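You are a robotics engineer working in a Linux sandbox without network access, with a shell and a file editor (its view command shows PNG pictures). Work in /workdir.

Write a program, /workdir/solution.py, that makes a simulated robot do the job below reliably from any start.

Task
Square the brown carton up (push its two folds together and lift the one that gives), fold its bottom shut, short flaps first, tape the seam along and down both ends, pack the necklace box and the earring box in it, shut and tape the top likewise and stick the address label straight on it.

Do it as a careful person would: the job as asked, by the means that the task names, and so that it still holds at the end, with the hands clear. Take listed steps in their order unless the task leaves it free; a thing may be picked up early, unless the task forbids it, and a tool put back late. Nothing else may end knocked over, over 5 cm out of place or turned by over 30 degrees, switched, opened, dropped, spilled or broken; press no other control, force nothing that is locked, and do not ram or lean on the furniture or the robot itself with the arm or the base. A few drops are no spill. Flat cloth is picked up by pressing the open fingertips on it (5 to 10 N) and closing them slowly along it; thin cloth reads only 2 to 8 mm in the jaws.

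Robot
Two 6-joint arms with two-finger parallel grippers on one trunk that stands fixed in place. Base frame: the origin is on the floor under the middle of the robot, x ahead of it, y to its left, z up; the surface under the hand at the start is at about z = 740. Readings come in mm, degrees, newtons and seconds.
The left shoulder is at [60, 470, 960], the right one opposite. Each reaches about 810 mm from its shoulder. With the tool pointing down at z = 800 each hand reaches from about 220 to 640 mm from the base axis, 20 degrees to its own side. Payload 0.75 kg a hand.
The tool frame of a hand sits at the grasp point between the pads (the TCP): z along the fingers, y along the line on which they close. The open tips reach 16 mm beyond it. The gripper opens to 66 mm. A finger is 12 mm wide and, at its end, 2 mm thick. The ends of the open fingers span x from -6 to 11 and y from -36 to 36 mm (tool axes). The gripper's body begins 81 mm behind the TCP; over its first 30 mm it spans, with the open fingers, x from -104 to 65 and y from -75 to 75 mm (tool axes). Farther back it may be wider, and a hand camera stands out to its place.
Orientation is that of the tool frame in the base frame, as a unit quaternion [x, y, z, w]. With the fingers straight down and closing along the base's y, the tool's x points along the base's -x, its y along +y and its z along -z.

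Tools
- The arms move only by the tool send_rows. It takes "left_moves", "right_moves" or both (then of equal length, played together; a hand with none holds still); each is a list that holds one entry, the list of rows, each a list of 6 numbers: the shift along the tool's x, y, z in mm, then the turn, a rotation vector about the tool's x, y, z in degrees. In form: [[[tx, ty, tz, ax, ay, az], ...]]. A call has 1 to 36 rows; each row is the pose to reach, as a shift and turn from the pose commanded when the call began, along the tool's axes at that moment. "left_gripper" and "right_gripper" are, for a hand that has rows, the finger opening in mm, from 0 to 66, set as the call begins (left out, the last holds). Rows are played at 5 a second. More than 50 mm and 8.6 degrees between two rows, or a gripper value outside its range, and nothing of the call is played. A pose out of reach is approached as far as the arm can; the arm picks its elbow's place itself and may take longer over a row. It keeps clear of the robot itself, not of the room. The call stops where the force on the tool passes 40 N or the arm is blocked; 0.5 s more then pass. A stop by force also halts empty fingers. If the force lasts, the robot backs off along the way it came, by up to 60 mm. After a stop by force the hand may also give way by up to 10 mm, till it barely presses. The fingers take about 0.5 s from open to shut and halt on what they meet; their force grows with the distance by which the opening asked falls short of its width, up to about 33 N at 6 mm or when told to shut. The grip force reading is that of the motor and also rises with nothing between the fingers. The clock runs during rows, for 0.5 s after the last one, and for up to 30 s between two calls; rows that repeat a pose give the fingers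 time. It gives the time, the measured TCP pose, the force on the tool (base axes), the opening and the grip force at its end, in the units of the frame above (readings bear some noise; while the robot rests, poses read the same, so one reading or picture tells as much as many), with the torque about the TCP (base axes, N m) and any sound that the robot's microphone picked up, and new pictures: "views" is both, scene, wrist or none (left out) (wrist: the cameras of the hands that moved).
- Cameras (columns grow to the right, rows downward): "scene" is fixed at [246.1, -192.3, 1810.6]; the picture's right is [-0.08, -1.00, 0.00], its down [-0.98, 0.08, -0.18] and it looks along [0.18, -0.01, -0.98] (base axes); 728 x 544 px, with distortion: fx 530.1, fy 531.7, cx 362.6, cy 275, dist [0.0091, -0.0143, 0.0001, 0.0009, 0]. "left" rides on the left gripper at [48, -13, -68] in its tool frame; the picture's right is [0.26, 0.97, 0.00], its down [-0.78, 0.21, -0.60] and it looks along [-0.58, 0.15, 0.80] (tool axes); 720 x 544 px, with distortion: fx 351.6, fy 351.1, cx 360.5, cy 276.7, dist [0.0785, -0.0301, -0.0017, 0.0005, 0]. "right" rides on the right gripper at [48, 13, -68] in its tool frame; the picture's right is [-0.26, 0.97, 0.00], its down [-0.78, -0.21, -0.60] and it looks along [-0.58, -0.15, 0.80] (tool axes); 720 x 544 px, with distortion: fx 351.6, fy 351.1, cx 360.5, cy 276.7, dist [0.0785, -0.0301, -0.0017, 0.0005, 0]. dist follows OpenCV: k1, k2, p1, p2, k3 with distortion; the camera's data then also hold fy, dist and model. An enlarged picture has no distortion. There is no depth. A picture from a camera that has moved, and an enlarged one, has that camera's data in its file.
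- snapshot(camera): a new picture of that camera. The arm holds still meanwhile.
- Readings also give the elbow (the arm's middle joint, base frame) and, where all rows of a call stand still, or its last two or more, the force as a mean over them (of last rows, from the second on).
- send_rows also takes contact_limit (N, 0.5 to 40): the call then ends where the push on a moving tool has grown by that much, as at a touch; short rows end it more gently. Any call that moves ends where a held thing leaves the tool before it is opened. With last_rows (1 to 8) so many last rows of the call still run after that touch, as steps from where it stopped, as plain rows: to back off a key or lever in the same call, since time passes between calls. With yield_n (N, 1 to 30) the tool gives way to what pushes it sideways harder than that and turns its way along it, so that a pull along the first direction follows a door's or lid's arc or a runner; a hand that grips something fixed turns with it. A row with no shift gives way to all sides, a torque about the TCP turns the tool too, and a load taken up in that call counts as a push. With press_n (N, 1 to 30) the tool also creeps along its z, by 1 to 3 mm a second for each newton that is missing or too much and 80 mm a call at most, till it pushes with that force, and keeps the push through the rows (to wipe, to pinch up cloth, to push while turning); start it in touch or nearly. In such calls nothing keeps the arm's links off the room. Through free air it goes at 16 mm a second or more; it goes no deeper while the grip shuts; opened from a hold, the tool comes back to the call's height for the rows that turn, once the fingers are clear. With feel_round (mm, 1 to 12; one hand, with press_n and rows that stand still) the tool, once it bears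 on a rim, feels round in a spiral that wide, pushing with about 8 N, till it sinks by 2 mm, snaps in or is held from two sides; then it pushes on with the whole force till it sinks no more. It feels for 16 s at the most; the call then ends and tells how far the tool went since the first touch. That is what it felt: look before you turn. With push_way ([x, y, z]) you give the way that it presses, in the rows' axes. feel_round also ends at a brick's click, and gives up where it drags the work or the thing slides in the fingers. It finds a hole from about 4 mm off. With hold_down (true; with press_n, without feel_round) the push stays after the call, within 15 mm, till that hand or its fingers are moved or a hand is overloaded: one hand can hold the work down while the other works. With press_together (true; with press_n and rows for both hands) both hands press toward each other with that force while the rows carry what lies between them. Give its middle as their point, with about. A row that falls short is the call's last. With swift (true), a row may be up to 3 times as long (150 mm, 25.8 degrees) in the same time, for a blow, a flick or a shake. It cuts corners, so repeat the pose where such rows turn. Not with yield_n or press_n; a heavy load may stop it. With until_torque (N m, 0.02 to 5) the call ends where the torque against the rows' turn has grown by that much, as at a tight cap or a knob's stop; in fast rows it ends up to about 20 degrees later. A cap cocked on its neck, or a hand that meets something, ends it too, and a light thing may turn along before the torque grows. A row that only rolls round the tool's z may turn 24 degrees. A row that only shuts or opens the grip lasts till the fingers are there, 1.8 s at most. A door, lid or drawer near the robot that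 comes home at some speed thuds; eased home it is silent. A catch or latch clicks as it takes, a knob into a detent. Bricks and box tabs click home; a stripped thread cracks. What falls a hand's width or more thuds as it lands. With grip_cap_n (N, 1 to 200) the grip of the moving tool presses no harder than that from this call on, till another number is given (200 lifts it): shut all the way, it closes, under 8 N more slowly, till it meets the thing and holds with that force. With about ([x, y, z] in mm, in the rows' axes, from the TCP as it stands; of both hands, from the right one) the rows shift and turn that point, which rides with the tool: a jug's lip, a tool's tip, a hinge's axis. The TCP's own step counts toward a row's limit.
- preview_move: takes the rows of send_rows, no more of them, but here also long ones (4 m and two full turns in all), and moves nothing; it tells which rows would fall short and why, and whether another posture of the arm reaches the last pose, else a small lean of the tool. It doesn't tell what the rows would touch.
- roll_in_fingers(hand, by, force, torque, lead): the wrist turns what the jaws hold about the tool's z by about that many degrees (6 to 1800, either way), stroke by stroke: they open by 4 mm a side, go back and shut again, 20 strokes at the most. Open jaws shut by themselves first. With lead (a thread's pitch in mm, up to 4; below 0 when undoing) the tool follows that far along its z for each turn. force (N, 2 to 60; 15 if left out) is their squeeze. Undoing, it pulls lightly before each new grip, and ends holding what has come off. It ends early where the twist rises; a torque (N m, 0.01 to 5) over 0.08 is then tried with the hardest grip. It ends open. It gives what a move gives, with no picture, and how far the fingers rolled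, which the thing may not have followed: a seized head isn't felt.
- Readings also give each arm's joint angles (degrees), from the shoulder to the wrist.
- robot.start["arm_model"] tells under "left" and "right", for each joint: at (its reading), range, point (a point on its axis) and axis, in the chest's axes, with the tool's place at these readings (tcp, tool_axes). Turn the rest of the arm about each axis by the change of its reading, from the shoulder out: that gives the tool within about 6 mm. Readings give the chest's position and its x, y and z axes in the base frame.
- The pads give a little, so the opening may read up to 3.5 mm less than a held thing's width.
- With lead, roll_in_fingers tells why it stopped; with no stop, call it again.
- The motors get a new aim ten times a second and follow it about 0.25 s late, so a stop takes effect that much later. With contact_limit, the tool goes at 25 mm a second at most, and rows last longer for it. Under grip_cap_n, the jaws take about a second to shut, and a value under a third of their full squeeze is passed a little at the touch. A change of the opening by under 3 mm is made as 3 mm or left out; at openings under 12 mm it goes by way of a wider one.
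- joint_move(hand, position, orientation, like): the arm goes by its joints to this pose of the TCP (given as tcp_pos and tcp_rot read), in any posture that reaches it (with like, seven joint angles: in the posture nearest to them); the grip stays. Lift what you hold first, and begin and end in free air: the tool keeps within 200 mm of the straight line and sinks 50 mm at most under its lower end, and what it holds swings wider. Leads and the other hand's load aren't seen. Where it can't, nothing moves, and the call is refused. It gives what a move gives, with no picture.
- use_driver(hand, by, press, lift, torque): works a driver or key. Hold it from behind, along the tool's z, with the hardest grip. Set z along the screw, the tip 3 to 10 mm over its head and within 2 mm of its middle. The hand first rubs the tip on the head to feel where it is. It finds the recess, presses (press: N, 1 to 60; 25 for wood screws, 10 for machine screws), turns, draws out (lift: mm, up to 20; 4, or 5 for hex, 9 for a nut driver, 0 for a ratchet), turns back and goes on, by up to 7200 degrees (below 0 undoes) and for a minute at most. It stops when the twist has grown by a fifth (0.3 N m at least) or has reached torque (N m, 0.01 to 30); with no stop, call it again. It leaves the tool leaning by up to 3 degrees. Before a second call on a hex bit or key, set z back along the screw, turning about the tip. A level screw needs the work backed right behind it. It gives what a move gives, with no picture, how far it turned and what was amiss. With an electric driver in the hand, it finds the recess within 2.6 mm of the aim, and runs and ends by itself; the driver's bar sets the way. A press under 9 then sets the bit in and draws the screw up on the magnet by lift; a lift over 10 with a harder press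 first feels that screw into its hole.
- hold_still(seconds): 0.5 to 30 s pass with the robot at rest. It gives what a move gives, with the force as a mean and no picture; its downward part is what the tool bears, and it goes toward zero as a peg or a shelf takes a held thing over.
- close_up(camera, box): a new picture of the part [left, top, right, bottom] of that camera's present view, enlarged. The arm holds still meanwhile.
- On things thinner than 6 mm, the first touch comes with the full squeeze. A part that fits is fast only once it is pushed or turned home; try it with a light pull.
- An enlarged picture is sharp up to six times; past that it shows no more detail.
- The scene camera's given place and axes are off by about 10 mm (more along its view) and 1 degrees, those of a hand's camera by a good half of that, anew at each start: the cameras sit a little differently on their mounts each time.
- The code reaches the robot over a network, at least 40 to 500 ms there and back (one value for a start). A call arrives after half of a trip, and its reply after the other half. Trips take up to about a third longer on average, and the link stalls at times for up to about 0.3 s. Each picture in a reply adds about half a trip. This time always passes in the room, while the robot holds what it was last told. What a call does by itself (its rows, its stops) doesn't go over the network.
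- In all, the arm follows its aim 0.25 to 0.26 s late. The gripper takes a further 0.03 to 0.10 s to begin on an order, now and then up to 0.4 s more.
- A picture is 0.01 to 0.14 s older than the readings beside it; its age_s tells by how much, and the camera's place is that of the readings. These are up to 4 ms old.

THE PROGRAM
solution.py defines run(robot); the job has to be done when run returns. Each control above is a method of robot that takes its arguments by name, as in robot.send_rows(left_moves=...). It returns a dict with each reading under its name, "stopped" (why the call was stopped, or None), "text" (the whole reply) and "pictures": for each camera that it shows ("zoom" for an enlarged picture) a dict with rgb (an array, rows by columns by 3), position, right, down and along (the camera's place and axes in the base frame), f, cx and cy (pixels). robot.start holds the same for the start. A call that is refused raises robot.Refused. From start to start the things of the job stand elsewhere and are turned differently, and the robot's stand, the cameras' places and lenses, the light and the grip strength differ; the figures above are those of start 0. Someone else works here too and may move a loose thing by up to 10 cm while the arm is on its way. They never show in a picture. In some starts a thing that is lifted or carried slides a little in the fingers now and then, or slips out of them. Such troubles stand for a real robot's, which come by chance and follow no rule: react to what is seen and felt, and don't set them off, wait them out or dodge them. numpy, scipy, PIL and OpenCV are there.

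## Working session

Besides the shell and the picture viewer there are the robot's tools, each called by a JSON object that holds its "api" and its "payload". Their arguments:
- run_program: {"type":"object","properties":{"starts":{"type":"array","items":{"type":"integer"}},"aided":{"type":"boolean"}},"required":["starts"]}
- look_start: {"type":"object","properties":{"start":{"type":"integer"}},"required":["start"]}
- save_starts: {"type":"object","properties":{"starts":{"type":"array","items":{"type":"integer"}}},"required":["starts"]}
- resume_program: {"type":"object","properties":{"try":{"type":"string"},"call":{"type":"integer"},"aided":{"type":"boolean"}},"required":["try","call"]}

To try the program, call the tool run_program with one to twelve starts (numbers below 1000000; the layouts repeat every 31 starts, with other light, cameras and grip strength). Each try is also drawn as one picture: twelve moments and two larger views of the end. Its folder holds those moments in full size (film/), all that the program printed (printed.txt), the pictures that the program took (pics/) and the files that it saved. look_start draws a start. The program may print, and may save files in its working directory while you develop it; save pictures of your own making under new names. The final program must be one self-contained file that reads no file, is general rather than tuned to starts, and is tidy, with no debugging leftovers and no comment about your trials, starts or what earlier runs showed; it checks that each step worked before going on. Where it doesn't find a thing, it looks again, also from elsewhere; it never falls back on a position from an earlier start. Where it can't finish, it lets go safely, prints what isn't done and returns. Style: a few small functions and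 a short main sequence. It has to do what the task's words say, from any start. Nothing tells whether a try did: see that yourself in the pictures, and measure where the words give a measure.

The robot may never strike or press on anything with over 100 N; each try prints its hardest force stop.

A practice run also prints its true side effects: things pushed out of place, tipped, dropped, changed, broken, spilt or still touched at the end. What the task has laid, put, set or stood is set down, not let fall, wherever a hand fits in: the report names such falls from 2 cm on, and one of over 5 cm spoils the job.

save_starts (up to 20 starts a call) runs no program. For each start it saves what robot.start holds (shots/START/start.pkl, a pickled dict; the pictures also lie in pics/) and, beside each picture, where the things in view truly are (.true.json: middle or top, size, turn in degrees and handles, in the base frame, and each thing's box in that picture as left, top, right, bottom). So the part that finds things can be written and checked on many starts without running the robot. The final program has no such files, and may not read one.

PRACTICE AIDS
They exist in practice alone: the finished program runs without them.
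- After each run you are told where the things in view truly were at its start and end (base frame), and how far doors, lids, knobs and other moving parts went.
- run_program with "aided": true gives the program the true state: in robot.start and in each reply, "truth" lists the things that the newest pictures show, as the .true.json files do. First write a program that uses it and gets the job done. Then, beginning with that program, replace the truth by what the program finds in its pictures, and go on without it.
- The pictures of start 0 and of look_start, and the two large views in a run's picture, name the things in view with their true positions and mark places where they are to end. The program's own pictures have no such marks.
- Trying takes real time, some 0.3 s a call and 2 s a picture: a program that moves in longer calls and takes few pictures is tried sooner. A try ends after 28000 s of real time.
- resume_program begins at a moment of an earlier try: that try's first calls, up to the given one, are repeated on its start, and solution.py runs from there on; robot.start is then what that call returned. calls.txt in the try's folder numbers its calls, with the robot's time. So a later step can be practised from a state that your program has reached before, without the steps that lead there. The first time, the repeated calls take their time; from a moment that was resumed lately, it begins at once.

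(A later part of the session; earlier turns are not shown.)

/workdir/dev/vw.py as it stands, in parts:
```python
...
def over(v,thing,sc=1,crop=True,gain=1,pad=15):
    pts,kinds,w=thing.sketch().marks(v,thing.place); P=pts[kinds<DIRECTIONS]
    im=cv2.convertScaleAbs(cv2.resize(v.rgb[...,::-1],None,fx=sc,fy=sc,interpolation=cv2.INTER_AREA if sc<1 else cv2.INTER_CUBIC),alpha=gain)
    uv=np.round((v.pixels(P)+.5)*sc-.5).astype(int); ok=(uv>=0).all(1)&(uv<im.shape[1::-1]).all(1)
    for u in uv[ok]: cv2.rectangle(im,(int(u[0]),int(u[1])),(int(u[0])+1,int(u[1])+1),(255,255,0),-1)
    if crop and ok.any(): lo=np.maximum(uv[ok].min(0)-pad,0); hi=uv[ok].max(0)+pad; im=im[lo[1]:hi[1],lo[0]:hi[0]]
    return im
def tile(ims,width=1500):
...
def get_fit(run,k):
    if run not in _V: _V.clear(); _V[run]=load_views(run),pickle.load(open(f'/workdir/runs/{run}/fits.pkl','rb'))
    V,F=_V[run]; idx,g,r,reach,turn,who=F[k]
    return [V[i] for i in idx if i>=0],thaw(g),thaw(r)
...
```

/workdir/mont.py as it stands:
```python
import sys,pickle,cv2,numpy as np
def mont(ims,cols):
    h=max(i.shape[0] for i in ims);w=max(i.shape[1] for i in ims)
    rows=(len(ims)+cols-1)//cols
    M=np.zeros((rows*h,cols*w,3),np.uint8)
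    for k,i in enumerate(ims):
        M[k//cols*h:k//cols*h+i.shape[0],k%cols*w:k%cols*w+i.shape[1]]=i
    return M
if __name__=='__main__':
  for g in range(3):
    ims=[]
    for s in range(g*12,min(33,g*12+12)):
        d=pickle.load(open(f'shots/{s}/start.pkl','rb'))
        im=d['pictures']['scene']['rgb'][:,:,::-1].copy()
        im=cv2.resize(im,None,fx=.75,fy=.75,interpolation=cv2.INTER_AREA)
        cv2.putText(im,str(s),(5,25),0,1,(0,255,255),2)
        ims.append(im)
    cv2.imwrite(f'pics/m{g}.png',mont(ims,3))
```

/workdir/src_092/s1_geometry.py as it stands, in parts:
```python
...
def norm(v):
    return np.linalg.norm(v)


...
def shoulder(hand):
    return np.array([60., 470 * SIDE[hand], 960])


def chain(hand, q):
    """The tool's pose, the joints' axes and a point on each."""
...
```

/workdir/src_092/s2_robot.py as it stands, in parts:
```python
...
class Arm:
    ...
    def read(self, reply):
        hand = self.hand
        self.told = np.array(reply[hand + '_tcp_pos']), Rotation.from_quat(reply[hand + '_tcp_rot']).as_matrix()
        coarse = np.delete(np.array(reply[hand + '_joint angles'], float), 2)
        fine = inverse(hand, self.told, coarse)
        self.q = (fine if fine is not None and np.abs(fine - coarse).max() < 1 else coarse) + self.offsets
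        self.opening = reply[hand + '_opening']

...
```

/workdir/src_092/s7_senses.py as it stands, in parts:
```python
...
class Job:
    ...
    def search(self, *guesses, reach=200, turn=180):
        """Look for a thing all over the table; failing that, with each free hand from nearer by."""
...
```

```bash
cd /workdir; cat dev/cp.py; cat > /tmp/c.py <<'E'
exec(open('/workdir/dev/cp.py').read())
import pickle
def at(run,n):
    V=pickle.load(open(f'/workdir/runs/{run}/views.pkl','rb'))
    v=V[n]; print(run,v['call'],{h:(np.round(q),o) for h,(q,o) in v['arms'].items()})
for n in (114,138,162,192): at('092_start11',n)
E
python3 /tmp/c.py; for s in 15 30; do grep -n -B12 -A3 "TROUBLE Trouble('stopped" runs/092_start$s/log.txt | grep -v "plan " | cut -c1-330 | head -24; done
```

```text
exec(open('/workdir/dev/vw.py').read())
def load_job(run,call):
    cps=pickle.load(open(f'/workdir/runs/{run}/cps.pkl','rb')); k=max(k for k in cps if k<=call); step,name,j,b=cps[k]
    job=Job.__new__(Job); vars(job).update(thaw(j)); job.bot=Bot.__new__(Bot); vars(job.bot).update(thaw(b)); job.bot.left,job.bot.right=job.bot.arms.values()
    print('checkpoint',k,name); return job
def why(hand,pose,opening,job,*without):
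    for q in postures(hand,*pose[:2]):
        out={n:round(clearances(hand,q,opening,t.boxes(),None,True).min()) for n,t in job.things.items() if n not in without}
        print(q.round(),'margin',round(joint_margin(q)),out,'fixed',clearances(hand,q,opening,job.fixed,None,True).round())
    if not postures(hand,*pose[:2]): print('out of reach', norm(pose[0]-pose[1][:,2]*HAND-shoulder(hand)))
092_start11 259 {'left': (array([  62.,   22.,   97.,  -31.,   18., -142.]), 65.8), 'right': (array([  0.,  48.,  33.,  61., 101., -15.]), 22.8)}
092_start11 326 {'left': (array([  63.,   21.,  100.,  -37.,   20., -133.]), 65.8), 'right': (array([  1.,  48.,  31.,  63., 100., -14.]), 22.8)}
092_start11 394 {'left': (array([  64.,   20.,  100.,  -39.,   20., -131.]), 65.8), 'right': (array([  2.,  45.,  37.,  62.,  97., -16.]), 22.8)}
092_start11 477 {'left': (array([  63.,   22.,   97.,  -36.,   21., -133.]), 65.8), 'right': (array([  0.,  49.,  28.,  61., 100., -16.]), 21.8)}
177-579 1635s   seat [ 11.    0.  -12.5] turn -8.6 q0.61 s1.3 err in gun [ 4.9  1.9 -3.3] truth -148.0 98 [877.0, 1190.0] F75
178-582 1644s   seat [ 3.2  0.  11.3] turn 5.7 q0.55 s1.4 err in gun [-4.1  1.9 -1.1] truth 40.0 85 [875.0, 1186.0] F76
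179-586 1655s     roll (15, 64.25) rips 1 e [-1.7 -1.3  4.4] op 22.0
180-587 1656s     roll (15, 64.25) rips 0 e [-1.1 -1.7  4.1] op 22.0
181-588 1661s     roll (100, 64.25) rips 3 e [-3.  -2.6 -0.2] op 22.3
182-590 1670s     roll (120.5, 42) rips 1 e [-2.7 -2.9  2.7] op 23.8
183-591 1674s     roll (122.5, 0) rips 3 e [-4.1 -3.  -2.4] op 23.4
184-597 1692s   F77 leave<tape_far_half carton [406. -30. -55.] q0.68 s0.9 ls err [-3.  -0.5  0.2] yaw -0.8 tilt 90 shear 91.5/None flaps [90, 92, 90, 92]/[91, 90, 96, 90]
185-597 1692s TAPE_NEAR_HALF
186-602 1701s   seat [ 8.4 -0.  13.3] turn 6.3 q0.69 s2.2 err in gun [-2.2  6.8 -2. ] truth -37.0 89 [874.0, 1188.0] F78
188-605 1713s   F79 engage<tape_near_half carton [412. -36. -53.] q0.68 s0.6 ls err [ 3.2 -6.4  0.2] yaw 0.5 tilt 90 shear 81.0/88.0 flaps [90, 92, 90, 92]/[91, 90, 96, 90]
189:614 1735s TROUBLE Trouble('stopped in row 2 (right hand): the force on the tool passed its limit at 40 N (the readings are from after the stop)') ['shut_top:2241', 'shut_and_tape:2217', 'tape_near_half:2047', 'roll_on_wall:1989', 'roll:2440', 'roll:1969', 'go:311', 'follow:2493', 'follow:308', 'play:288']
190-617 1735s   views 256 {'brown carton': ([470.0, 17.0, 792.0], -54.0, 90), 'necklace box': ([434.0, -9.0, 762.0], -145.0, 0), 'earring box': ([381.0, -47.0, 762.0], 36.0, 3), 'red tape gun': ([296.0, 122.0, 935.0], -47.0, 90)}
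191-617 1735s RECOVER
192:624 1746s TROUBLE Trouble('stopped in row 3 (right hand): the force on the tool passed its limit at 40 N (the readings are from after the stop)') ['recover:2296', 'let_go:2277', 'park_gun:1980', 'roll:2440', 'roll:1969', 'go:311', 'follow:2493', 'follow:308', 'play:288']
193-627 1746s   views 259 {'brown carton': ([470.0, 17.0, 792.0], -54.0, 90), 'necklace box': ([434.0, -9.0, 762.0], -145.0, 0), 'earring box': ([381.0, -47.0, 762.0], 36.0, 3), 'red tape gun': ([296.0, 123.0, 938.0], -78.0, 90)}
194-627 1746s RECOVER
195:635 1760s TROUBLE Trouble('stopped in row 3 (right hand): the force on the tool passed its limit at 40 N (the readings are from after the stop)') ['recover:2296', 'let_go:2277', 'park_gun:1981', 'roll:2440', 'roll:1969', 'go:311', 'follow:2493', 'follow:308', 'play:288']
196-638 1760s   views 262 {'brown carton': ([470.0, 17.0, 792.0], -54.0, 90), 'necklace box': ([434.0, -9.0, 762.0], -145.0, 0), 'earring box': ([381.0, -47.0, 762.0], 36.0, 3), 'red tape gun': ([306.0, 103.0, 1000.0], 142.0, 92)}
197-638 1760s RECOVER
198-647 1780s   F80 find<recover carton [411. -38. -55.] q0.62 s0.9 ls err [ 1.5 -9.   0.2] yaw -0.6 tilt 90 shear 85.5/None flaps [90, 92, 90, 92]/[91, 90, 96, 90]
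194-608 1500s   F72 engage<drag_gun tape g [ 503. -618.    5.] q0.60 s1.9 rs err [-8.9 -0.9  1.4]
195-622 1529s   seat [6. 0. 9.] turn 5.0 q0.66 s1.2 err in gun [-0.5  0.3 -0.9] truth 40.0 85 [876.0, 1187.0] F73
196-625 1538s     roll (15, 64.25) rips 1 e [-2.1 -3.5  1.9] op 21.8
197-626 1539s     roll (15, 64.25) rips 0 e [-2.9 -4.2  2.2] op 21.8
198-627 1543s     roll (100, 64.25) rips 3 e [-4.7 -3.8  1.3] op 21.8
199-629 1552s     roll (120.5, 42) rips 1 e [-1.  -4.3  2.1] op 22.9
200-630 1556s     roll (122.5, 0) rips 2 e [-4.1 -4.2 -2.5] op 22.7
201-636 1573s   F74 leave<tape_far_half carton [410. -26. -53.] q0.55 s1.8 ls err [-3.2  1.7  0.2] yaw -0.6 tilt 90 shear 93.0/None flaps [90, 92, 90, 92]/[91, 90, 96, 90]
202-636 1573s TAPE_NEAR_HALF
203-641 1581s   seat [ 7.4  0.  12.7] turn 6.5 q0.67 s2.1 err in gun [-1.3  5.5 -0.5] truth -23.0 88 [879.0, 1193.0] F75
205-644 1592s   F76 engage<tape_near_half carton [412. -27. -52.] q0.48 s0.9 ls err [-1.4  0.6  0.2] yaw -0.2 tilt 90 shear 91.5/87.9 flaps [90, 92, 90, 92]/[91, 90, 96, 90]
206:651 1609s TROUBLE Trouble('stopped in row 2 (right hand): the force on the tool passed its limit at 40 N (the readings are from after the stop)') ['shut_top:2241', 'shut_and_tape:2217', 'tape_near_half:2046', 'settle:2458', 'settle:340', 'play:288']
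207-654 1609s   views 268 {'brown carton': ([472.0, 21.0, 792.0], -52.0, 90), 'necklace box': ([442.0, -7.0, 762.0], -142.0, 0), 'earring box': ([381.0, -46.0, 763.0], 38.0, 3), 'red tape gun': ([292.0, 124.0, 916.0], -76.0, 91)}
208-654 1609s RECOVER
209-663 1628s   F77 find<recover carton [411. -26. -53.] q0.54 s1.8 ls err [-2.8  1.7  0.2] yaw -0.7 tilt 90 shear 93.0/None flaps [90, 92, 90, 92]/[91, 90, 96, 90]
```

```bash
cd /workdir; cat > /tmp/c.py <<'E'
exec(open('/workdir/dev/cp.py').read())
import pickle
def at(run,n):
    V=pickle.load(open(f'/workdir/runs/{run}/views.pkl','rb'))
    v=V[n]; q=v['arms']['right'][0]; print(run,v['call'],{h:(np.round(q),o) for h,(q,o) in v['arms'].items()}, 'wrist dist',norm(chain('right',q)[3][3]-shoulder('right')).round())
for n in (256,259,262): at('092_start15',n)
at('092_start30',268); at('092_start11',114)
import glob
for f in glob.glob('/workdir/runs/092_start21/views.pkl'):
    V=pickle.load(open(f,'rb'))
    for v in V:
        if v['call'] in (129,133): print(v['call'],{h:(np.round(q),o) for h,(q,o) in v['arms'].items()})
for s in (8,9,12,3):
    V=pickle.load(open(f'/workdir/runs/092_start{s}/views.pkl','rb'))
    c=int([l for l in open(f'/workdir/runs/092_start{s}/log.txt') if '  sq' in l][2].split()[0])
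    for v in V:
        if v['call']==c: print(s,v['call'],{h:(np.round(q),o) for h,(q,o) in v['arms'].items()})
E
python3 /tmp/c.py; cat dev/vw.py | head -40
```

```text
092_start15 615 {'left': (array([43., 49., 59., 36., 59., 14.]), 0.0), 'right': (array([ 73.,  44.,  32., -17.,  79.,  35.]), 22.0)} wrist dist 596.0
092_start15 625 {'left': (array([41., 42., 54., 32., 69., 19.]), 0.0), 'right': (array([ 72.,  44.,  30., -15.,  80.,  34.]), 22.0)} wrist dist 598.0
092_start15 636 {'left': (array([39., 40., 39., 30., 84., 27.]), 0.0), 'right': (array([66., 38., 30., -5., 83., 31.]), 22.0)} wrist dist 598.0
092_start30 652 {'left': (array([42., 46., 65., 37., 56., 12.]), 0.0), 'right': (array([ 73.,  47.,  28., -17.,  81.,  34.]), 22.0)} wrist dist 599.0
092_start11 259 {'left': (array([  62.,   22.,   97.,  -31.,   18., -142.]), 65.8), 'right': (array([  0.,  48.,  33.,  61., 101., -15.]), 22.8)} wrist dist 595.0
129 {'left': (array([  62.,   68.,   46.,   11.,   22., -104.]), 0.0), 'right': (array([-24.,  25., 121.,  34.,  49., -47.]), 65.9)}
133 {'left': (array([  62.,   69.,   45.,   10.,   22., -103.]), 0.4), 'right': (array([-24.,  25., 121.,  34.,  50., -47.]), 65.9)}
8 187 {'left': (array([  49.,   66.,   51.,   50.,   38., -166.]), 0.0), 'right': (array([-10.,  24., 113.,  35.,  54., -33.]), 66.1)}
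9 147 {'left': (array([  48.,   64.,   56., -128.,  -37.,   11.]), 0.0), 'right': (array([ -8.,  25., 113.,  35.,  53., -31.]), 65.9)}
12 124 {'left': (array([  48.,   63.,   58., -126.,  -37.,    9.]), 0.0), 'right': (array([ -7.,  24., 114.,  36.,  52., -31.]), 65.9)}
3 220 {'left': (array([  49.,   64.,   54., -127.,  -36.,   12.]), 0.0), 'right': (array([ -7.,  24., 113.,  36.,  53., -32.]), 65.9)}
import sys,glob,pickle,cv2
sys.path.insert(0,'/workdir')
from mont import mont
import re,json
for f in sorted(glob.glob('/workdir/src/s[0-9]_*.py')): exec(compile(open(f).read(),f,'exec'))
np.set_printoptions(precision=1, suppress=True, linewidth=200)
def load_views(run):
    d=glob.glob(f'/workdir/runs/{run}')[0]; L=pickle.load(open(d+'/views.pkl','rb'))
    fs=sorted(glob.glob(d+'/pics/*.png'),key=lambda f:int(f.split('/')[-1].split('_')[0]))
    fs=[f for f in fs if not f.split('/')[-1].startswith('000')][-len(L):] if len(L) else []
    out=[]
    for f,s in zip(fs,L):
        v=View.__new__(View); vars(v).update(s); v.file=f; v.rgb=np.ascontiguousarray(cv2.imread(f)[...,::-1]); out.append(v)
        j=json.load(open(f[:-4]+'.json')) if not hasattr(v,'lens') else None
        if j is None: v.K=np.array([[v.focal[0],0,v.middle[0]],[0,v.focal[1],v.middle[1]],Z])
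        else: v.lens=np.array(j.get('dist',np.zeros(5)),float)
        v.rgb=cv2.undistort(v.rgb,v.K,v.lens)
        assert f.endswith(('zoom' if v.zoom else v.camera)+'.png'),(f,v.camera)
    return out
def draw(v,lines=(),dots=None,sc=1,gain=1,text=None,col=(255,255,0)):
    im=cv2.convertScaleAbs(cv2.resize(v.rgb[...,::-1],None,fx=sc,fy=sc,interpolation=cv2.INTER_AREA if sc<1 else cv2.INTER_CUBIC),alpha=gain)
    for L in lines:
        uv=(v.pixels(np.array(L,float))+.5)*sc-.5
        if np.abs(uv).max()<5e3: cv2.polylines(im,[np.round(uv*8).astype(np.int32)],False,col,1,cv2.LINE_AA,3)
    if dots is not None:
        for u in np.round((v.pixels(dots)+.5)*sc-.5).astype(int): cv2.circle(im,tuple(int(x) for x in u),1,col,-1)
    if text is not None: cv2.putText(im,str(text),(4,16),0,.55,(0,255,255),2)
    return im
def save(ims,cols): cv2.imwrite('/workdir/pics/a.png',mont(ims,cols))
def all_truth(views):
    T={}
    for v in views: T.update(v.truth)
    return T
def over(v,thing,sc=1,crop=True,gain=1,pad=15):
    pts,kinds,w=thing.sketch().marks(v,thing.place); P=pts[kinds<DIRECTIONS]
    im=cv2.convertScaleAbs(cv2.resize(v.rgb[...,::-1],None,fx=sc,fy=sc,interpolation=cv2.INTER_AREA if sc<1 else cv2.INTER_CUBIC),alpha=gain)
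    uv=np.round((v.pixels(P)+.5)*sc-.5).astype(int); ok=(uv>=0).all(1)&(uv<im.shape[1::-1]).all(1)
    for u in uv[ok]: cv2.rectangle(im,(int(u[0]),int(u[1])),(int(u[0])+1,int(u[1])+1),(255,255,0),-1)
    if crop and ok.any(): lo=np.maximum(uv[ok].min(0)-pad,0); hi=uv[ok].max(0)+pad; im=im[lo[1]:hi[1],lo[0]:hi[0]]
    return im
```

```bash
cd /workdir; W=150 ./lg 092_start7 540 760 | grep -v "plan \|packed\|find_item" | head -70
```

```text
540 F66 e<shut_long_flaps [409 -35 -51] q0.72 s1.9 rls err [-3 -0.7 0.2] yaw -0.3 shear 91.5/88.5 flaps [91,-15,94,-15]/[87,-14,95,-17]
542 HOLD_FLAPS
547 F67 e<hold_flaps [413 -33 -52] q0.83 s1.4 rls err [-2.4 -1.2 0.2] yaw -0.5 shear 91.5/88.5 flaps [90,45,90,92]/[90,44,95,89]
554 F68 l<hold_flaps [414 -32 -51] q0.86 s2.3 rls err [-2.7 -0.9 0.2] yaw 0.2 shear 91.5/88.5 flaps [90,92,90,90]/[90,90,95,90]
554 DRAG_GUN
557 F69 e<drag_gun tape g [447 -568 6] q0.60 s1.1 rs err [-12.3 -4.1 2.8]
571 seat [13.3 -0 -2.8] turn 2 q0.78 s0.3 err in gun [4.5 -0.8 1.2] truth -136 96 [872,1184] F70
574 roll (15,64.25) rips 0 e [-3.7 -1.8 -1.5] op 21.9
575 roll (15,64.25) rips 0 e [-4.2 -2.5 -1.5] op 21.9
576 roll (100,64.25) rips 0 e [-4.3 -1.7 -2.6] op 21.9
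578 roll (120.5,42) rips 0 e [-6.8 -1.8 -3.7] op 23.9
579 roll (122.5,0) rips 0 e [-6 -0.6 -2.2] op 23.9
581 roll (120.5,42) rips 0 e [-9.1 -1.8 -1.8] op 24.6
582 roll (122.5,0) rips 0 e [-6.8 -1 -4.5] op 24.8
584 roll (120.5,42) rips 0 e [-10.3 -1.8 -1 ] op 25.1
585 roll (122.5,0) rips 0 e [-7.3 0.4 -3.1] op 25.3
592 F71 l<tape_far_half [414 -32 -51] q0.82 s1.7 ls err [-2.5 -0.8 0.2] yaw -0.1 shear 91.5/None flaps [90,53,90,54]/[88,53,95,53]
592 TROUBLE Trouble('the tape does not hold the flaps') ['shut_top:2241','shut_and_tape:2215','tape_far_half:2025']
595 views 243 {'brown carton': ([475,19,792],-51,90),'necklace box': ([445,-7,762],-140,0),'earring box': ([395,-53,762],41,3),'red tape gun': ([401,-
595 RECOVER
600 F72 find<recover [413 -33 -51] q0.78 s1.7 ls err [-3.3 -2.3 0.2] yaw -0.1 shear 91.5/None flaps [89,53,95,56]/[88,53,95,53]
600 PUT_GUN_DOWN
609 F73 l<release_gun tape g [429 -461 20] q0.72 s1.5 ls no truth
609 SLIDE_SHUT
617 F74 e<clasp [413 -33 -51] q0.79 s1.5 rls err [-3.1 -2.1 0.2] yaw -0.1 shear 91.5/88.5 flaps [86,53,92,59]/[88,53,95,53]
631 F75 l<slide_shut [394 -45 -51] q0.81 s2.7 rls err [-2.9 -1.7 0.2] yaw -0.7 shear 91.5/None flaps [89,53,95,56]/[-,-,-,-]
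631 BARE_ENDS
631 TAPE_FAR_HALF
631 SHUT_LONG_FLAPS
636 F76 e<shut_long_flaps [394 -45 -51] q0.78 s1.9 rls err [-2.3 -1.7 0.2] yaw -1 shear 91.5/88.5 flaps [89,53,95,53]/[88,53,95,53]
638 HOLD_FLAPS
643 F77 e<hold_flaps [394 -45 -51] q0.83 s1.4 rls err [-2.7 -1.6 0.2] yaw -1 shear 91.5/88.5 flaps [90,54,90,92]/[90,53,95,89]
650 F78 l<hold_flaps [394 -43 -50] q0.85 s2.3 rls err [-3.1 -0.7 0.2] yaw -0.5 shear 91.5/88.5 flaps [90,92,90,90]/[90,90,95,90]
650 DRAG_GUN
653 F79 e<drag_gun tape g [423 -464 19] q0.60 s1.4 rs err [-11.5 -4 1.4]
664 seat [2.4 -0 0.7] turn -0.7 q0.63 s0.2 err in gun [-7 -1.4 29.1] truth -139 102 [873,1186] F80
667 roll (15,64.25) rips 0 e [-0.6 1.2 4.7] op 21.9
668 roll (15,64.25) rips 0 e [-1.1 -1.1 -0.5] op 22.5
669 roll (100,64.25) rips 0 e [1.3 -4.8 -14.6] op 21.9
671 roll (120.5,47) rips 0 e [-13 -2.3 3.2] op 23
672 roll (122.5,0) rips 0 e [-6.9 0.5 10.9] op 21.9
674 roll (120.5,47) rips 0 e [-10.7 -3 3.9] op 24.8
675 roll (122.5,0) rips 0 e [-6.2 -2.4 -0.4] op 23.9
677 roll (120.5,47) rips 0 e [-15.7 -4.2 2.5] op 25.3
678 roll (122.5,0) rips 0 e [-5.8 -2.1 -1.1] op 24.4
685 F81 l<tape_far_half [395 -43 -51] q0.82 s1.7 ls err [-2.5 -0.8 0.2] yaw -0.8 shear 91.5/None flaps [90,53,90,54]/[88,53,95,53]
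685 TROUBLE Trouble('the tape does not hold the flaps') ['shut_top:2241','shut_and_tape:2215','tape_far_half:2025']
688 views 271 {'brown carton': ([455,8,792],-50,90),'necklace box': ([426,-18,762],-139,0),'earring box': ([376,-64,762],41,3),'red tape gun': ([363,-
688 RECOVER
693 F82 find<recover [394 -45 -51] q0.78 s1.7 ls err [-2.9 -2.1 0.2] yaw -0.8 shear 91.5/None flaps [89,53,95,56]/[88,53,95,53]
693 PUT_GUN_DOWN
702 F83 l<release_gun tape g [434 -463 20] q0.72 s1.5 ls no truth
702 BARE_ENDS
702 TAPE_FAR_HALF
702 SHUT_LONG_FLAPS
707 F84 e<shut_long_flaps [394 -45 -51] q0.78 s1.9 rls err [-2.7 -2.1 0.2] yaw -0.8 shear 91.5/88.5 flaps [89,53,95,53]/[88,53,95,53]
709 HOLD_FLAPS
714 F85 e<hold_flaps [394 -44 -51] q0.84 s1.4 rls err [-2.6 -1.4 0.2] yaw -1.1 shear 91.5/88.5 flaps [90,54,90,92]/[90,53,95,90]
721 F86 l<hold_flaps [396 -43 -51] q0.81 s2.3 rls err [-1.4 -1 0.2] yaw -0.9 shear 91.5/88.5 flaps [90,92,90,90]/[90,90,95,90]
721 DRAG_GUN
724 F87 e<drag_gun tape g [429 -467 20] q0.63 s1.4 rs err [-11.6 -3.7 0.9]
734 seat [7.4 0 -6.8] turn -12.8 q0.72 s0.3 err in gun [-2.8 -1.5 -3.5] truth -137 97 [872,1184] F88
738 seat [13.8 0 -10.5] turn -27.6 q0.63 s0.3 err in gun [15.9 -0.5 -23.9] truth 37 83 [871,1184] F89
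746 seat [18.8 0 -5.5] turn -14.8 q0.47 s1 err in gun [5 -0.7 -2.7] truth 38 67 [884,1190] F90
753 seat [17.5 0 25.9] turn 1.5 q0.47 s0.8 err in gun [5.3 -1.1 5.7] truth 38 67 [900,1206] F91
757 roll (15,64.25) rips 0 e [-0 -0.4 -3.2] op 21.9
758 roll (15,64.25) rips 1 e [-0.9 -3.1 2.1] op 21.9
759 roll (100,64.25) rips 3 e [-1.2 -3.1 -3.5] op 22.5
```

```bash
cd /workdir; W=150 ./lg 092_start4 500 600 | grep -v "plan \|packed\|find_item" | head -32
```

```text
504 F62 e<shut_long_flaps [391 -40 -52] q0.64 s1.9 rls err [-1.2 3.9 0.2] yaw 0.8 shear 93/87.6 flaps [100,-18,82,-15]/[99,-17,87,-15]
506 HOLD_FLAPS
511 F63 e<hold_flaps [400 -38 -49] q0.64 s1.7 rls err [-0.4 5.7 0.2] yaw 1 shear 93/87.8 flaps [93,48,87,87]/[99,45,90,89]
518 F64 l<hold_flaps [400 -40 -49] q0.65 s2.3 rls err [-0.8 3.7 0.2] yaw 1.1 shear 93/87.8 flaps [90,90,90,92]/[99,90,92,90]
518 DRAG_GUN
521 F65 e<drag_gun tape g [506 -610 3] q0.68 s1.8 rs err [2.9 4.9 2.1]
534 seat [6.2 0 1 ] turn 0.8 q0.61 s1 err in gun [0.3 4.1 4.4] truth -148 95 [876,1188] F66
537 roll (15,64.25) rips 0 e [-1.6 -2.4 0.7] op 21.6
538 roll (15,64.25) rips 0 e [-3.2 -3.5 1.2] op 21.8
539 roll (100,64.25) rips 0 e [-3.9 -3 -0 ] op 21.8
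541 roll (120.5,42) rips 1 e [-2.4 -4.2 -0.4] op 23.1
542 roll (122.5,0) rips 2 e [-4.4 -1.8 -1.6] op 23.1
548 F67 l<tape_far_half [401 -39 -49] q0.77 s1.9 ls err [0.5 4.3 0.2] yaw 1.1 shear 91.5/None flaps [90,57,90,53]/[99,53,89,54]
548 TROUBLE Trouble('the tape does not hold the flaps') ['shut_top:2241','shut_and_tape:2215','tape_far_half:2025']
551 views 225 {'brown carton': ([457,9,792],-50,90),'necklace box': ([423,-12,762],39,0),'red tape gun': ([388,-251,1043],-77,92)}
551 RECOVER
556 F68 find<recover [401 -39 -49] q0.81 s1.9 ls err [0.5 4.7 0.2] yaw 1.1 shear 91.5/None flaps [93,54,87,53]/[99,53,89,54]
556 PUT_GUN_DOWN
565 F69 l<release_gun tape g [430 -505 8] q0.72 s2 ls no truth
565 BARE_ENDS
565 TAPE_FAR_HALF
565 SHUT_LONG_FLAPS
570 F70 e<shut_long_flaps [400 -39 -49] q0.70 s1.8 rls err [-0.4 4.7 0.2] yaw 1.1 shear 91.5/87.8 flaps [96,54,84,53]/[99,53,89,54]
572 HOLD_FLAPS
577 F71 e<hold_flaps [401 -38 -49] q0.71 s1.6 rls err [-0.3 5 0.2] yaw 0.4 shear 91.5/87.8 flaps [99,54,87,90]/[99,53,90,90]
584 F72 l<hold_flaps [402 -37 -49] q0.76 s2.2 rls err [0.5 4.9 0.2] yaw 0.4 shear 91.5/87.8 flaps [90,92,90,87]/[99,90,92,91]
584 DRAG_GUN
587 F73 e<drag_gun tape g [430 -505 7] q0.67 s1.8 rs err [4.5 3.7 0.7]
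600 seat [0.8 0 2.2] turn 0.7 q0.50 s1 err in gun [-0.8 4 -6.2] truth 54 87 [882,1193] F74
```

```bash
cd /workdir; cat > dev/tp.py <<'E'
import re,sys,glob
for run in sys.argv[1:]:
  for f in sorted(glob.glob(f'/workdir/runs/{run}_start*/log.txt')):
    out=None; step=''
    def flush():
        if out: print(out)
    for l in open(f):
        w=l.split()
        if len(w)<3: continue
        if w[2]=='==': step=w[3]
        if w[2] in ('TAPE_FAR_HALF','TAPE_NEAR_HALF'): flush(); out=f"{f.split('/')[-2][9:]:>2} {w[0]:>4} s{step} {w[2][5]}"
        if out is None: continue
        if w[2]=='seat':
            m=re.search(r'seat \[(.*?)\] turn (\S+) q(\S+) s(\S+).*?gun \[(.*?)\]',l)
            if m: a=[round(float(x)) for x in m[1].split()]; e=[round(float(x)) for x in m[5].split()]; out+=f' [{a[0]},{a[2]} t{float(m[2]):.0f} s{m[4]} e{e[0]},{e[1]},{e[2]}]'
        if w[2]=='roll':
            m=re.search(r'roll \((.*?), (.*?)\) rips (\d+) e \[(.*?)\] op (\S+)',l); e=[round(float(x)) for x in m[4].split()]
            top=abs(float(m[1]))<110
            out+=f" {'T' if top else 'W'}{m[3]}({e[2] if top else e[0]})"
        if w[2]=='TROUBLE': out+=' !'+l.split("'")[1][:14]; flush(); out=None
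        if w[2]=='taped' and 'False' in l and out: out+=' bare'+re.search(r'\[(.*?)\]',l)[1].split()[0]
        if w[2]=='==' : flush(); out=None
    flush()
E
python3 dev/tp.py 092
```

```text
11  210 s3 F [0,12 t7 s1.2 e-4,5,-6] T1(8) T1(4) T2(5) W1(-2) !stopped in row
11  288 s3 F [-2,6 t6 s1.2 e-4,5,-6] T1(9) T0(4) T2(4) W1(0) !stopped in row
11  355 s3 F [1,6 t4 s1.2 e-4,5,-4] T1(6) T0(5) T3(1) W1(-2) !stopped in row
11  441 s3 F [0,7 t4 s1.2 e-4,5,-5] T1(7) T1(2) T2(0) !stopped in row
15  222 s3 F [9,-10 t-7 s1.3 e4,2,-4] [1,9 t4 s1.3 e-5,2,0] T1(5) T0(5) T3(0) W1(0) W1(-2)
15  279 s3 N [8,13 t5 s2.2 e0,10,-2] W1(1) W2(-1) T1(3) T1(3) T3(3)
15  543 s6 F [11,-12 t-9 s1.3 e5,2,-3] [3,11 t6 s1.4 e-4,2,-1] T1(4) T0(4) T3(0) W1(-3) W3(-4)
15  597 s6 N [8,13 t6 s2.2 e-2,7,-2] !stopped in row
15  683 s6 F [12,-18 t-12 s1.3 e7,1,-3] [11,6 t2 s1.3 e3,2,-6] T1(-2) T0(-2) T3(-4) W0(-4) W0(-2) W0(-5) W2(-2)
15  734 s6 N [10,9 t3 s2.2 e0,5,-5] W1(4) W2(-1) T1(6) T0(2) T3(1)
22  343 s3 F [-2,5 t0 s0.6 e-2,4,-1] T1(4) T0(4) T2(0) W1(-4) W2(-4)
22  392 s3 N [-3,9 t2 s1.8 e-4,6,0] W0(-1) W2(1) T1(7) T0(2) T3(3)
22  615 s6 F [10,-6 t-12 s0.3 e5,4,2] [18,3 t-20 s0.3 e19,4,-13] [-2,15 t-3 s1.4 e-8,4,-1] [-8,15 t6 s0.7 e-14,4,0] T1(13) T1(6) T0(2) T2(-7) W1(-5) W2(-5)
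22  681 s6 N [2,18 t8 s1.3 e-5,6,0] W1(0) W2(1) T1(7) T1(2) T3(3)
27  215 s3 F [4,6 t2 s1.1 e-1,1,-1] T1(3) T0(3) T3(1) W1(-2) W2(-2)
27  268 s3 N [6,9 t4 s2.0 e0,3,-1] W0(1) W2(1) T1(3) T1(3) T3(3)
27  503 s6 F [-2,8 t2 s1.1 e-4,0,0] T1(3) T0(4) T3(2) W1(-2) W3(-4)
27  553 s6 N [2,10 t2 s2.1 e-4,2,1] W1(0) W2(0) T1(4) T0(5) T3(5)
 3  351 s3 F [1,11 t10 s0.3 e-5,2,-2] T1(6) T1(3) T2(2) W1(-2) W1(-5)
 3  401 s3 N [5,16 t6 s1.3 e-2,5,-4] W0(-1) W2(0) T0(11) T1(2) T3(3) !the tape gun i
 3  646 s6 F [-6,4 t10 s0.2 e-14,2,-7] T1(13) T0(5) T0(4) W1(-1) W2(-4)
 3  695 s6 N [6,15 t4 s1.3 e-4,5,-3] W1(0) W2(0) T1(12) T1(2) T3(3) bare48. !a part of the 
 3  766 s6 F [1,-3 t-14 s0.2 e0,1,-16] [11,-1 t-21 s0.3 e10,2,-12] [41,-3 t-12 s0.9 e36,2,-9] [39,17 t2 s0.4 e32,2,3] T0(-4) T0(-8) T1(-9) T0(0) T2(-14) W1(-6) W0(1) W0(-14) W2(-9) bare108.5 !a part of the 
 3  894 s6 F [6,-8 t-16 s0.2 e9,2,-18] [6,-10 t-28 s0.3 e14,2,-20] [17,-25 t-22 s0.9 e25,1,-31] [4,-33 t-31 s0.5 e23,1,-40] T0(-5) T0(-12) T0(-11) T0(-9) T0(-13) W0(-12) W0(-2) W0(-14) W0(-2) W0(-16) W0(-4) bare108.5 !a part of the 
 3 1006 s6 F [6,-2 t-15 s0.3 e7,2,-13] [8,-8 t-30 s0.3 e15,2,-19] [22,-33 t-25 s0.9 e34,2,-32] [43,-35 t-23 s0.7 e50,2,-27] T0(-8) T0(-18) T0(-15) T0(-5) T0(-13) W0(-8) W0(-8) W0(-10) W0(-7) W0(-13) W0(-7) bare108.5 !a part of the 
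 3 1119 s6 F [4,-1 t-14 s0.3 e6,2,-14] [13,5 t-18 s0.3 e14,2,-6] [5,13 t-2 s1.1 e2,2,-1] [-2,14 t10 s0.4 e-4,2,0] T1(5) T0(5) T4(0) W1(-1) W3(-4)
30  305 s3 F [7,9 t4 s1.2 e0,0,0] T1(3) T0(3) T2(3) W1(-2) W2(-4)
30  358 s3 N [8,13 t6 s2.1 e-1,5,0] W0(0) W2(1) T1(5) T0(5) T4(4)
30  584 s6 F [6,9 t5 s1.2 e0,0,-1] T1(2) T0(2) T3(1) W1(-1) W2(-4)
30  636 s6 N [7,13 t6 s2.1 e-1,6,0] !stopped in row
30  700 s6 F [6,10 t6 s1.2 e-1,1,0] T1(2) T0(3) T2(2) W1(-1) W2(-5)
30  740 s6 N [7,13 t6 s2.1 e-1,5,-1] W1(0) W2(1) T1(4) T0(4) T4(4)
 4  226 s3 F [4,10 t3 s1.3 e1,4,3] T1(4) T0(4) T2(0) W1(-2) W2(-5)
 4  275 s3 N [3,16 t6 s2.1 e-4,11,5] W0(0) W2(1) T1(9) T1(3) T3(3)
 4  497 s6 F [6,1 t1 s1.0 e0,4,4] T0(1) T0(1) T0(0) W1(-2) W2(-4) !the tape does 
 4  565 s6 F [1,2 t1 s1.0 e-1,4,-6] T1(2) T1(2) T2(0) W0(-1) W2(-3)
 4  614 s6 N [4,11 t4 s2.1 e0,9,2] W1(-2) W2(1) T1(6) T0(2) T4(3)
 7  260 s3 F [14,-4 t-7 s0.4 e2,-2,1] [13,8 t3 s0.4 e0,-2,-1] T1(2) T0(3) T2(0) W1(-1) W1(-2)
 7  315 s3 N [15,11 t4 s1.3 e0,6,-4] W0(1) W2(1) T1(5) T1(4) T3(4)
 7  533 s6 F [13,-3 t2 s0.3 e4,-1,1] T0(-2) T0(-2) T0(-3) W0(-7) W0(-6) W0(-9) W0(-7) W0(-10) W0(-7) !the tape does 
 7  631 s6 F [2,1 t-1 s0.2 e-7,-1,29] T0(5) T0(0) T0(-15) W0(-13) W0(-7) W0(-11) W0(-6) W0(-16) W0(-6) !the tape does 
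 7  702 s6 F [7,-7 t-13 s0.3 e-3,-2,-4] [14,-10 t-28 s0.3 e16,0,-24] [19,-6 t-15 s1.0 e5,-1,-3] [18,26 t2 s0.8 e5,-1,6] T0(-3) T1(2) T3(-4) W0(-3) W0(-2) W0(-3) W1(-3) W0(-5) W2(-3)
 7  774 s6 N [11,12 t4 s1.3 e-3,0,-5] W1(4) W2(1) T0(13) T1(3) T3(2)
 8  279 s3 F [4,9 t3 s1.3 e-1,1,-2] T1(2) T0(3) T2(2) W1(-3) W2(-2)
 8  334 s3 N [2,12 t4 s2.2 e-2,4,0] W0(0) W2(1) T1(7) T1(2) T3(2)
 8  558 s6 F [10,8 t3 s1.3 e5,2,-2] T0(-2) T1(2) T2(1) W1(-4) W2(-4)
 8  610 s6 N [3,11 t5 s2.2 e-4,6,-3] W1(-1) W2(1) T0(7) T1(2) T3(2)
 9  241 s3 F [0,6 t2 s1.2 e-2,0,1] T1(4) T1(5) T2(4) W1(0) W2(-2)
 9  292 s3 N [0,12 t4 s2.2 e-4,5,4] W0(-1) W2(1) T1(13) T0(3) T3(3)
 9  583 s6 F [-1,6 t2 s1.2 e-3,1,2] T1(4) T1(5) T2(6) W1(-2) W3(-2)
 9  635 s6 N [1,12 t4 s2.1 e-5,5,3] W1(-1) W2(1) T1(8) T1(2) T3(2)
```

```bash
cd /workdir; sed -n '41,80p' dev/vw.py; sed -n '86,112p' src/s6_things.py; sed -n '/^def covered/,/^def fit/p' src/s5_vision.py | head -170
```

```text
def tile(ims,width=1500):
    rows=[[]]
    for im in ims:
        if sum(i.shape[1]+4 for i in rows[-1])+im.shape[1]>width and rows[-1]: rows.append([])
        rows[-1].append(im)
    out=np.zeros((sum(max(i.shape[0] for i in r)+4 for r in rows),max(sum(i.shape[1]+4 for i in r) for r in rows),3),np.uint8); y=0
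    for r in rows:
        x=0
        for i in r: out[y:y+i.shape[0],x:x+i.shape[1]]=i; x+=i.shape[1]+4
        y+=max(i.shape[0] for i in r)+4
    cv2.imwrite('/workdir/pics/a.png',out)
def thaw(o):
    if isinstance(o, dict) and '__c' in o:
        c = globals()[o['__c']]; n = c.__new__(c); vars(n).update(thaw(o['v'])); return n
    if isinstance(o, dict): return {k: thaw(v) for k, v in o.items()}
    if isinstance(o, list): return [thaw(v) for v in o]
    return o
_V={}
def get_fit(run,k):
    if run not in _V: _V.clear(); _V[run]=load_views(run),pickle.load(open(f'/workdir/runs/{run}/fits.pkl','rb'))
    V,F=_V[run]; idx,g,r,reach,turn,who=F[k]
    return [V[i] for i in idx if i>=0],thaw(g),thaw(r)
def show_fit(run,ks,sc=.7,thing=None,width=1500):
    ims=[]
    for k in ks:
        vs,g,r=get_fit(run,k); ims+=[over(v,thing or r,sc,gain=1.2) for v in vs]
    tile(ims,width)


class Gun(Thing):
    """The tape gun on its side, with its x from the handle to the roller."""
    name, weight, middle = 'tape gun', 4.5, (10, 0, 0)

    def __init__(self):
        super().__init__((0, 0, TABLE + 29), np.eye(3), (307, 125, 58))

    @property
    def upside_down(self):
        return self.R[2, 2] < -.9

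    def parts(self):
        return [span((-153, -30, -17), (-27, -6, 17)), span((-14, -44, -29), (92, 61, 29)), span((90, -60, -29), (153, -20, 29))]

    def look(self):
        handle = span((-153, -30, -15), (-27, -6, 15))
        roll = [Box((39, 8.8, 1), rz(turn), (90, 52, 48)) for turn in (0, 60, 120)]
        rims = [(39, 8.8, 25, 52.5), (39, 8.8, -23, 52.5), (39, 8.8, 25, 36), (*ROLLER[:2], 25, 12, 12), (*ROLLER[:2], -25, 12, 12)]
        faces = [(-90 + x, -18 + 12 * cos(a), 15 * sin(a)) for x in range(-55, 56, 10) for a in (0, 90, 180, 270)]
        plate = [(x, y, -28) for x, y in ((-36, -32), (98, -43), (141, -53), (147, -43), (70, 26), (-36, 22))]
        sketch = Sketch([handle, span((-36, -36, -28), (76, 22, -26))] + roll,
                        box_lines(handle) + ring(plate) + [line for rim in rims for line in ring(circle(*rim))],
                        [(np.array(faces), 'red', .3), (np.vstack([circle(39, 8.8, z, 26) for z in (25, -23)]), 'red', .3)], 4)
        return sketch.moved(Z * 2, ry(4)) if self.upside_down else sketch

def covered(view, boxes=()):
    """Mask of the pixels that the arms and these boxes take, or that show nothing."""
    shapes = [box.skin(60) for box in boxes]
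    for hand, (q, opening) in view.arms.items():
        p, R = forward(hand, q)
        shapes += [p + (FINGER + Y * opening / 2) * [1.05, side, 1] @ R.T for side in (1, -1)]
        if hand != view.camera:
            parts = arm_boxes(hand, q, opening)
            shapes += [box.grown(8).skin(60) for box in parts[:5]] + [box.grown(22).skin(60) for box in parts[7:]]
    mask = (view.rgb.max(2) == 0).astype(np.uint8)
    for points in shapes:
        points = points[(points - view.eye[0]) @ view.eye[1][:, 2] > 8]
        if len(points) > 2:
            cv2.fillConvexPoly(mask, cv2.convexHull(view.pixels(points).astype(np.int32)), 1)
    mask[[0, -1]] = mask[:, [0, -1]] = 1
    return cv2.dilate(mask, np.ones((9, 9))) > 0


class Evidence:
    """A view as maps that speak for (above 0) or against (below 0) an edge or a colour at each pixel."""

    def __init__(self, view, hiding=()):
        self.view, self.open, self.stacks = view, ~covered(view, hiding), {}
        colours = colour_maps(view.rgb)
        self.edges = [(edges * 150).astype(np.uint8) for edges in edge_maps(view.rgb)]
        self.colours = [((200 * colours[colour] - 100) * self.open).astype(np.int8) for colour in COLOURS[1:]]

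    def maps(self, slack):
        """All maps in hundredths, with their edges widened by so many pixels."""
        if slack not in self.stacks:
            if len(self.stacks) > 2:
                del self.stacks[next(iter(self.stacks))]
            wide = [cv2.dilate(edges, np.ones((2 * slack + 1,) * 2)) for edges in self.edges]
            usual = [max(30, int(cv2.mean(edges, self.open.view(np.uint8))[0]) * (slack > 0)) for edges in wide]
            wide = [cv2.subtract(edges, level, dtype=cv2.CV_8S) * self.open for edges, level in zip(wide, usual)]
            self.stacks[slack] = np.array(wide + self.colours).ravel()
        return self.stacks[slack]

    def seen_from(self, p, R):
        """The same, with its camera given in another frame."""
        new = copy.copy(self)
        new.view = copy.copy(self.view)
        new.view.eye = R.T @ (self.view.eye[0] - p), R.T @ self.view.eye[1]
        return new


class Sketch:
    """A thing's look: solids that may hide its other parts, its edges, and patches (points, colour, weight)."""

    def __init__(self, solids, lines, patches, step=6):
        starts, ends = np.array(lines, float).transpose(1, 0, 2)
        lengths = np.linalg.norm(ends - starts, axis=1)
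        counts = 1 + (lengths / step).astype(int)
        line = np.repeat(np.arange(len(counts)), counts)
        ways = ((ends - starts) / lengths[:, None])[line]
        along = np.concatenate([np.arange(.5, count) for count in counts]) * (lengths / counts)[line]
        rows = [np.c_[starts[line] + ways * along[:, None], ways, np.tile([-1, 1], (len(line), 1))]]
        rows = np.vstack(rows + [np.c_[points, np.tile([0, 0, 0, COLOURS.index(colour), weight * len(line) / len(points)], (len(points), 1))]
                                 for points, colour, weight in patches])
        self.solids, self.points, self.ways = solids, rows[:, :3], rows[:, 3:6]
        self.colours, self.weights = rows[:, 6].astype(int), rows[:, 7]

    def moved(self, p, R):
        new = copy.copy(self)
        new.points, new.ways, new.solids = p + self.points @ R.T, self.ways @ R.T, [box.moved(p, R) for box in self.solids]
        return new

    def marks(self, view, place, most=9999):
        """The points that face the view with the thing at a place (x, y, yaw): where, their map and their weight."""
        R, origin = rz(place[2]), np.r_[place[:2], 0]
        keep = np.linspace(0, len(self.points) - 1, min(most, len(self.points))).astype(int)
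        keep = keep[in_sight((view.eye[0] - origin) @ R, self.points[keep], self.solids)]
        points = origin + self.points[keep] @ R.T
        run = view.pixels(points + self.ways[keep] @ R.T) - view.pixels(points)
        direction = np.round(heading(run.T) * DIRECTIONS / 180).astype(int) % DIRECTIONS
        weights = self.weights[keep]
        return points, np.where(self.colours[keep] < 0, direction, DIRECTIONS + self.colours[keep]), weights


def box_lines(box):
    return box.spots(CUBE_EDGES[box.half > 2.5].reshape(-1, 2, 3)).tolist()


def ring(points):
    return list(zip(points, np.roll(points, 1, 0)))


def rectangle(x0, x1, y0, y1, z):
    return ring([(x0, y0, z), (x1, y0, z), (x1, y1, z), (x0, y1, z)])


def circle(x, y, z, radius, count=36):
    return np.array([(x + radius * cos(a), y + radius * sin(a), z) for a in np.arange(count) * 360 / count])


def area(x0, x1, y0, y1, z, step=10):
    return np.array([(x, y, z) for x in np.linspace(x0, x1, int((x1 - x0) / step) + 2)
                     for y in np.linspace(y0, y1, int((y1 - y0) / step) + 2)])


def in_sight(eye, points, solids):
    free = np.ones(len(points), bool)
    for box in solids:
        start = box.R.T @ (points - box.centre).T
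        way = (box.R.T @ (eye - box.centre))[:, None] - start + 1e-9
        middle, half = -start / way, np.abs(np.maximum(box.half - .3, .01)[:, None] / way)
        free &= np.maximum((middle - half).max(0), 0) > (middle + half).min(0)
    return free


def agreement(evidence, sketch, place, shifts=np.zeros((1, 2)), slack=0, most=9999):
    """For each shift of the place, the sum of what a view says for the sketch; and the weight of all that faces it."""
    view = evidence.view
    points, kinds, weights = sketch.marks(view, place, most)
    if not len(points):
        return np.zeros(len(shifts)), 1
    lens = view.eye[1] @ view.K.T
    seen, moves = ((points - view.eye[0]) @ lens).astype(np.float32), (shifts @ lens[:2]).astype(np.float32)
    u, v, depth = (seen[:, k] + moves[:, k, None] for k in range(3))
    (width, height), depth = view.size, np.maximum(depth, 1)
    u, v = (np.clip(w / depth + .5, 0, size - 1).astype(np.int32) for w, size in ((u, width), (v, height)))
    maps = evidence.maps(min(int(slack * view.K[0, 0] / norm(view.eye[0] - points.mean(0))), 8))
    return maps[(kinds * height + v) * width + u] @ weights / 100, np.abs(weights).sum() + 1e-9


def scan(evidences, sketch, place, reach, turn, step, turn_step, most=9999):
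    """Scores on a grid of places round the given one, best first."""
    def grid(half, step):
        return np.arange(-int(half / step), int(half / step) + 1) * step

    shifts = np.array([(x, y) for x in grid(reach[0], step) for y in grid(reach[1], step)], float)
    rows = []
    for yaw in place[2] + grid(turn, turn_step):
        sums = [agreement(e, sketch, (*place[:2], yaw), shifts, step * .7, most) for e in evidences]
        score = sum(total for total, _ in sums) / sum(weight for _, weight in sums)
        rows.append(np.column_stack([place[:2] + shifts, np.full(len(shifts), yaw), score]))
    rows = np.vstack(rows)
    return rows[np.argsort(-rows[:, 3])]


def locate(evidences, sketch, place, reach, turn, step=5):
    """The place (x, y, yaw) within reach and turn of the given one where the sketch fits best, or is near and as good."""
    def worth(row):
        return row[..., 3] - .04 * ramp(np.linalg.norm(row[..., :2] - place[:2], axis=-1), 12, 30)

    per_mm = np.degrees(1 / np.abs(sketch.points[:, :2] - sketch.points[:, :2].mean(0)).max()) * 1.3
    rows = scan(evidences, sketch, np.array(place, float), np.broadcast_to(reach, 2), turn, step, step * per_mm, 360)
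    found = [np.array(place, float)]
    while len(rows) and len(found) < 5:
        found.append(rows[worth(rows).argmax()])
        rows = rows[np.abs(rows[:, :3] - found[-1][:3]) @ [1, 1, 1 / per_mm] > 3 * step]
    for half, fine in ((step, step / 3.5), (step / 3.4, .4)):
        found = [scan(evidences, sketch, row[:3], (half, half), min(turn, half * per_mm), fine, fine * per_mm)[0] for row in found]
    return max(found, key=worth)[:3]


def judge(evidences, sketch, place):
    """How well what is seen of the sketch fits, and what share of it is seen."""
    said, seen, whole = np.zeros(3)
    for evidence in evidences:
        total, weight = agreement(evidence, sketch, place, slack=2)
        points, _, weights = sketch.marks(evidence.view, place)
        u, v = np.clip(evidence.view.pixels(points) + .5, 0, evidence.view.size - 1).astype(int).T
        said, seen, whole = said + total[0], seen + np.abs(weights) @ evidence.open[v, u], whole + weight
    return said / max(seen, 1e-9), seen / whole * len(evidences)
```

```bash
cd /workdir; cat > /tmp/c.py <<'E'
exec(open('/workdir/dev/vw.py').read())
ims=[]
for run,k in (('092_start7',70),('092_start7',80),('092_start3',None),('092_start22',None),('092_start27',None)):
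    if k is None: k=int([l for l in open(f'/workdir/runs/{run}/log.txt') if ' seat ' in l][2].split('F')[-1])
    vs,g,r=get_fit(run,k)
    for v in vs:
        print(run,k,v.camera,v.eye[0]); im=over(v,r,.5,crop=False,gain=1.2); ims.append(im)
tile(ims,1500)
E
python3 /tmp/c.py
```

```text
092_start7 70 right [ 331.  -285.7 1153. ]
092_start7 70 scene [ 203.7 -295.  1705. ]
092_start7 80 right [ 313.9 -297.7 1154.6]
092_start7 80 scene [ 203.7 -295.  1705. ]
092_start3 86 right [ 328.4 -289.8 1155.1]
092_start3 86 scene [ 320.7 -357.3 1708.4]
092_start22 85 right [ 332.6 -288.8 1159.8]
092_start22 85 scene [ 304.6 -215.8 1752.2]
092_start27 66 right [ 330.3 -285.1 1157.3]
092_start27 66 scene [ 178.9   16.6 1718.9]
```

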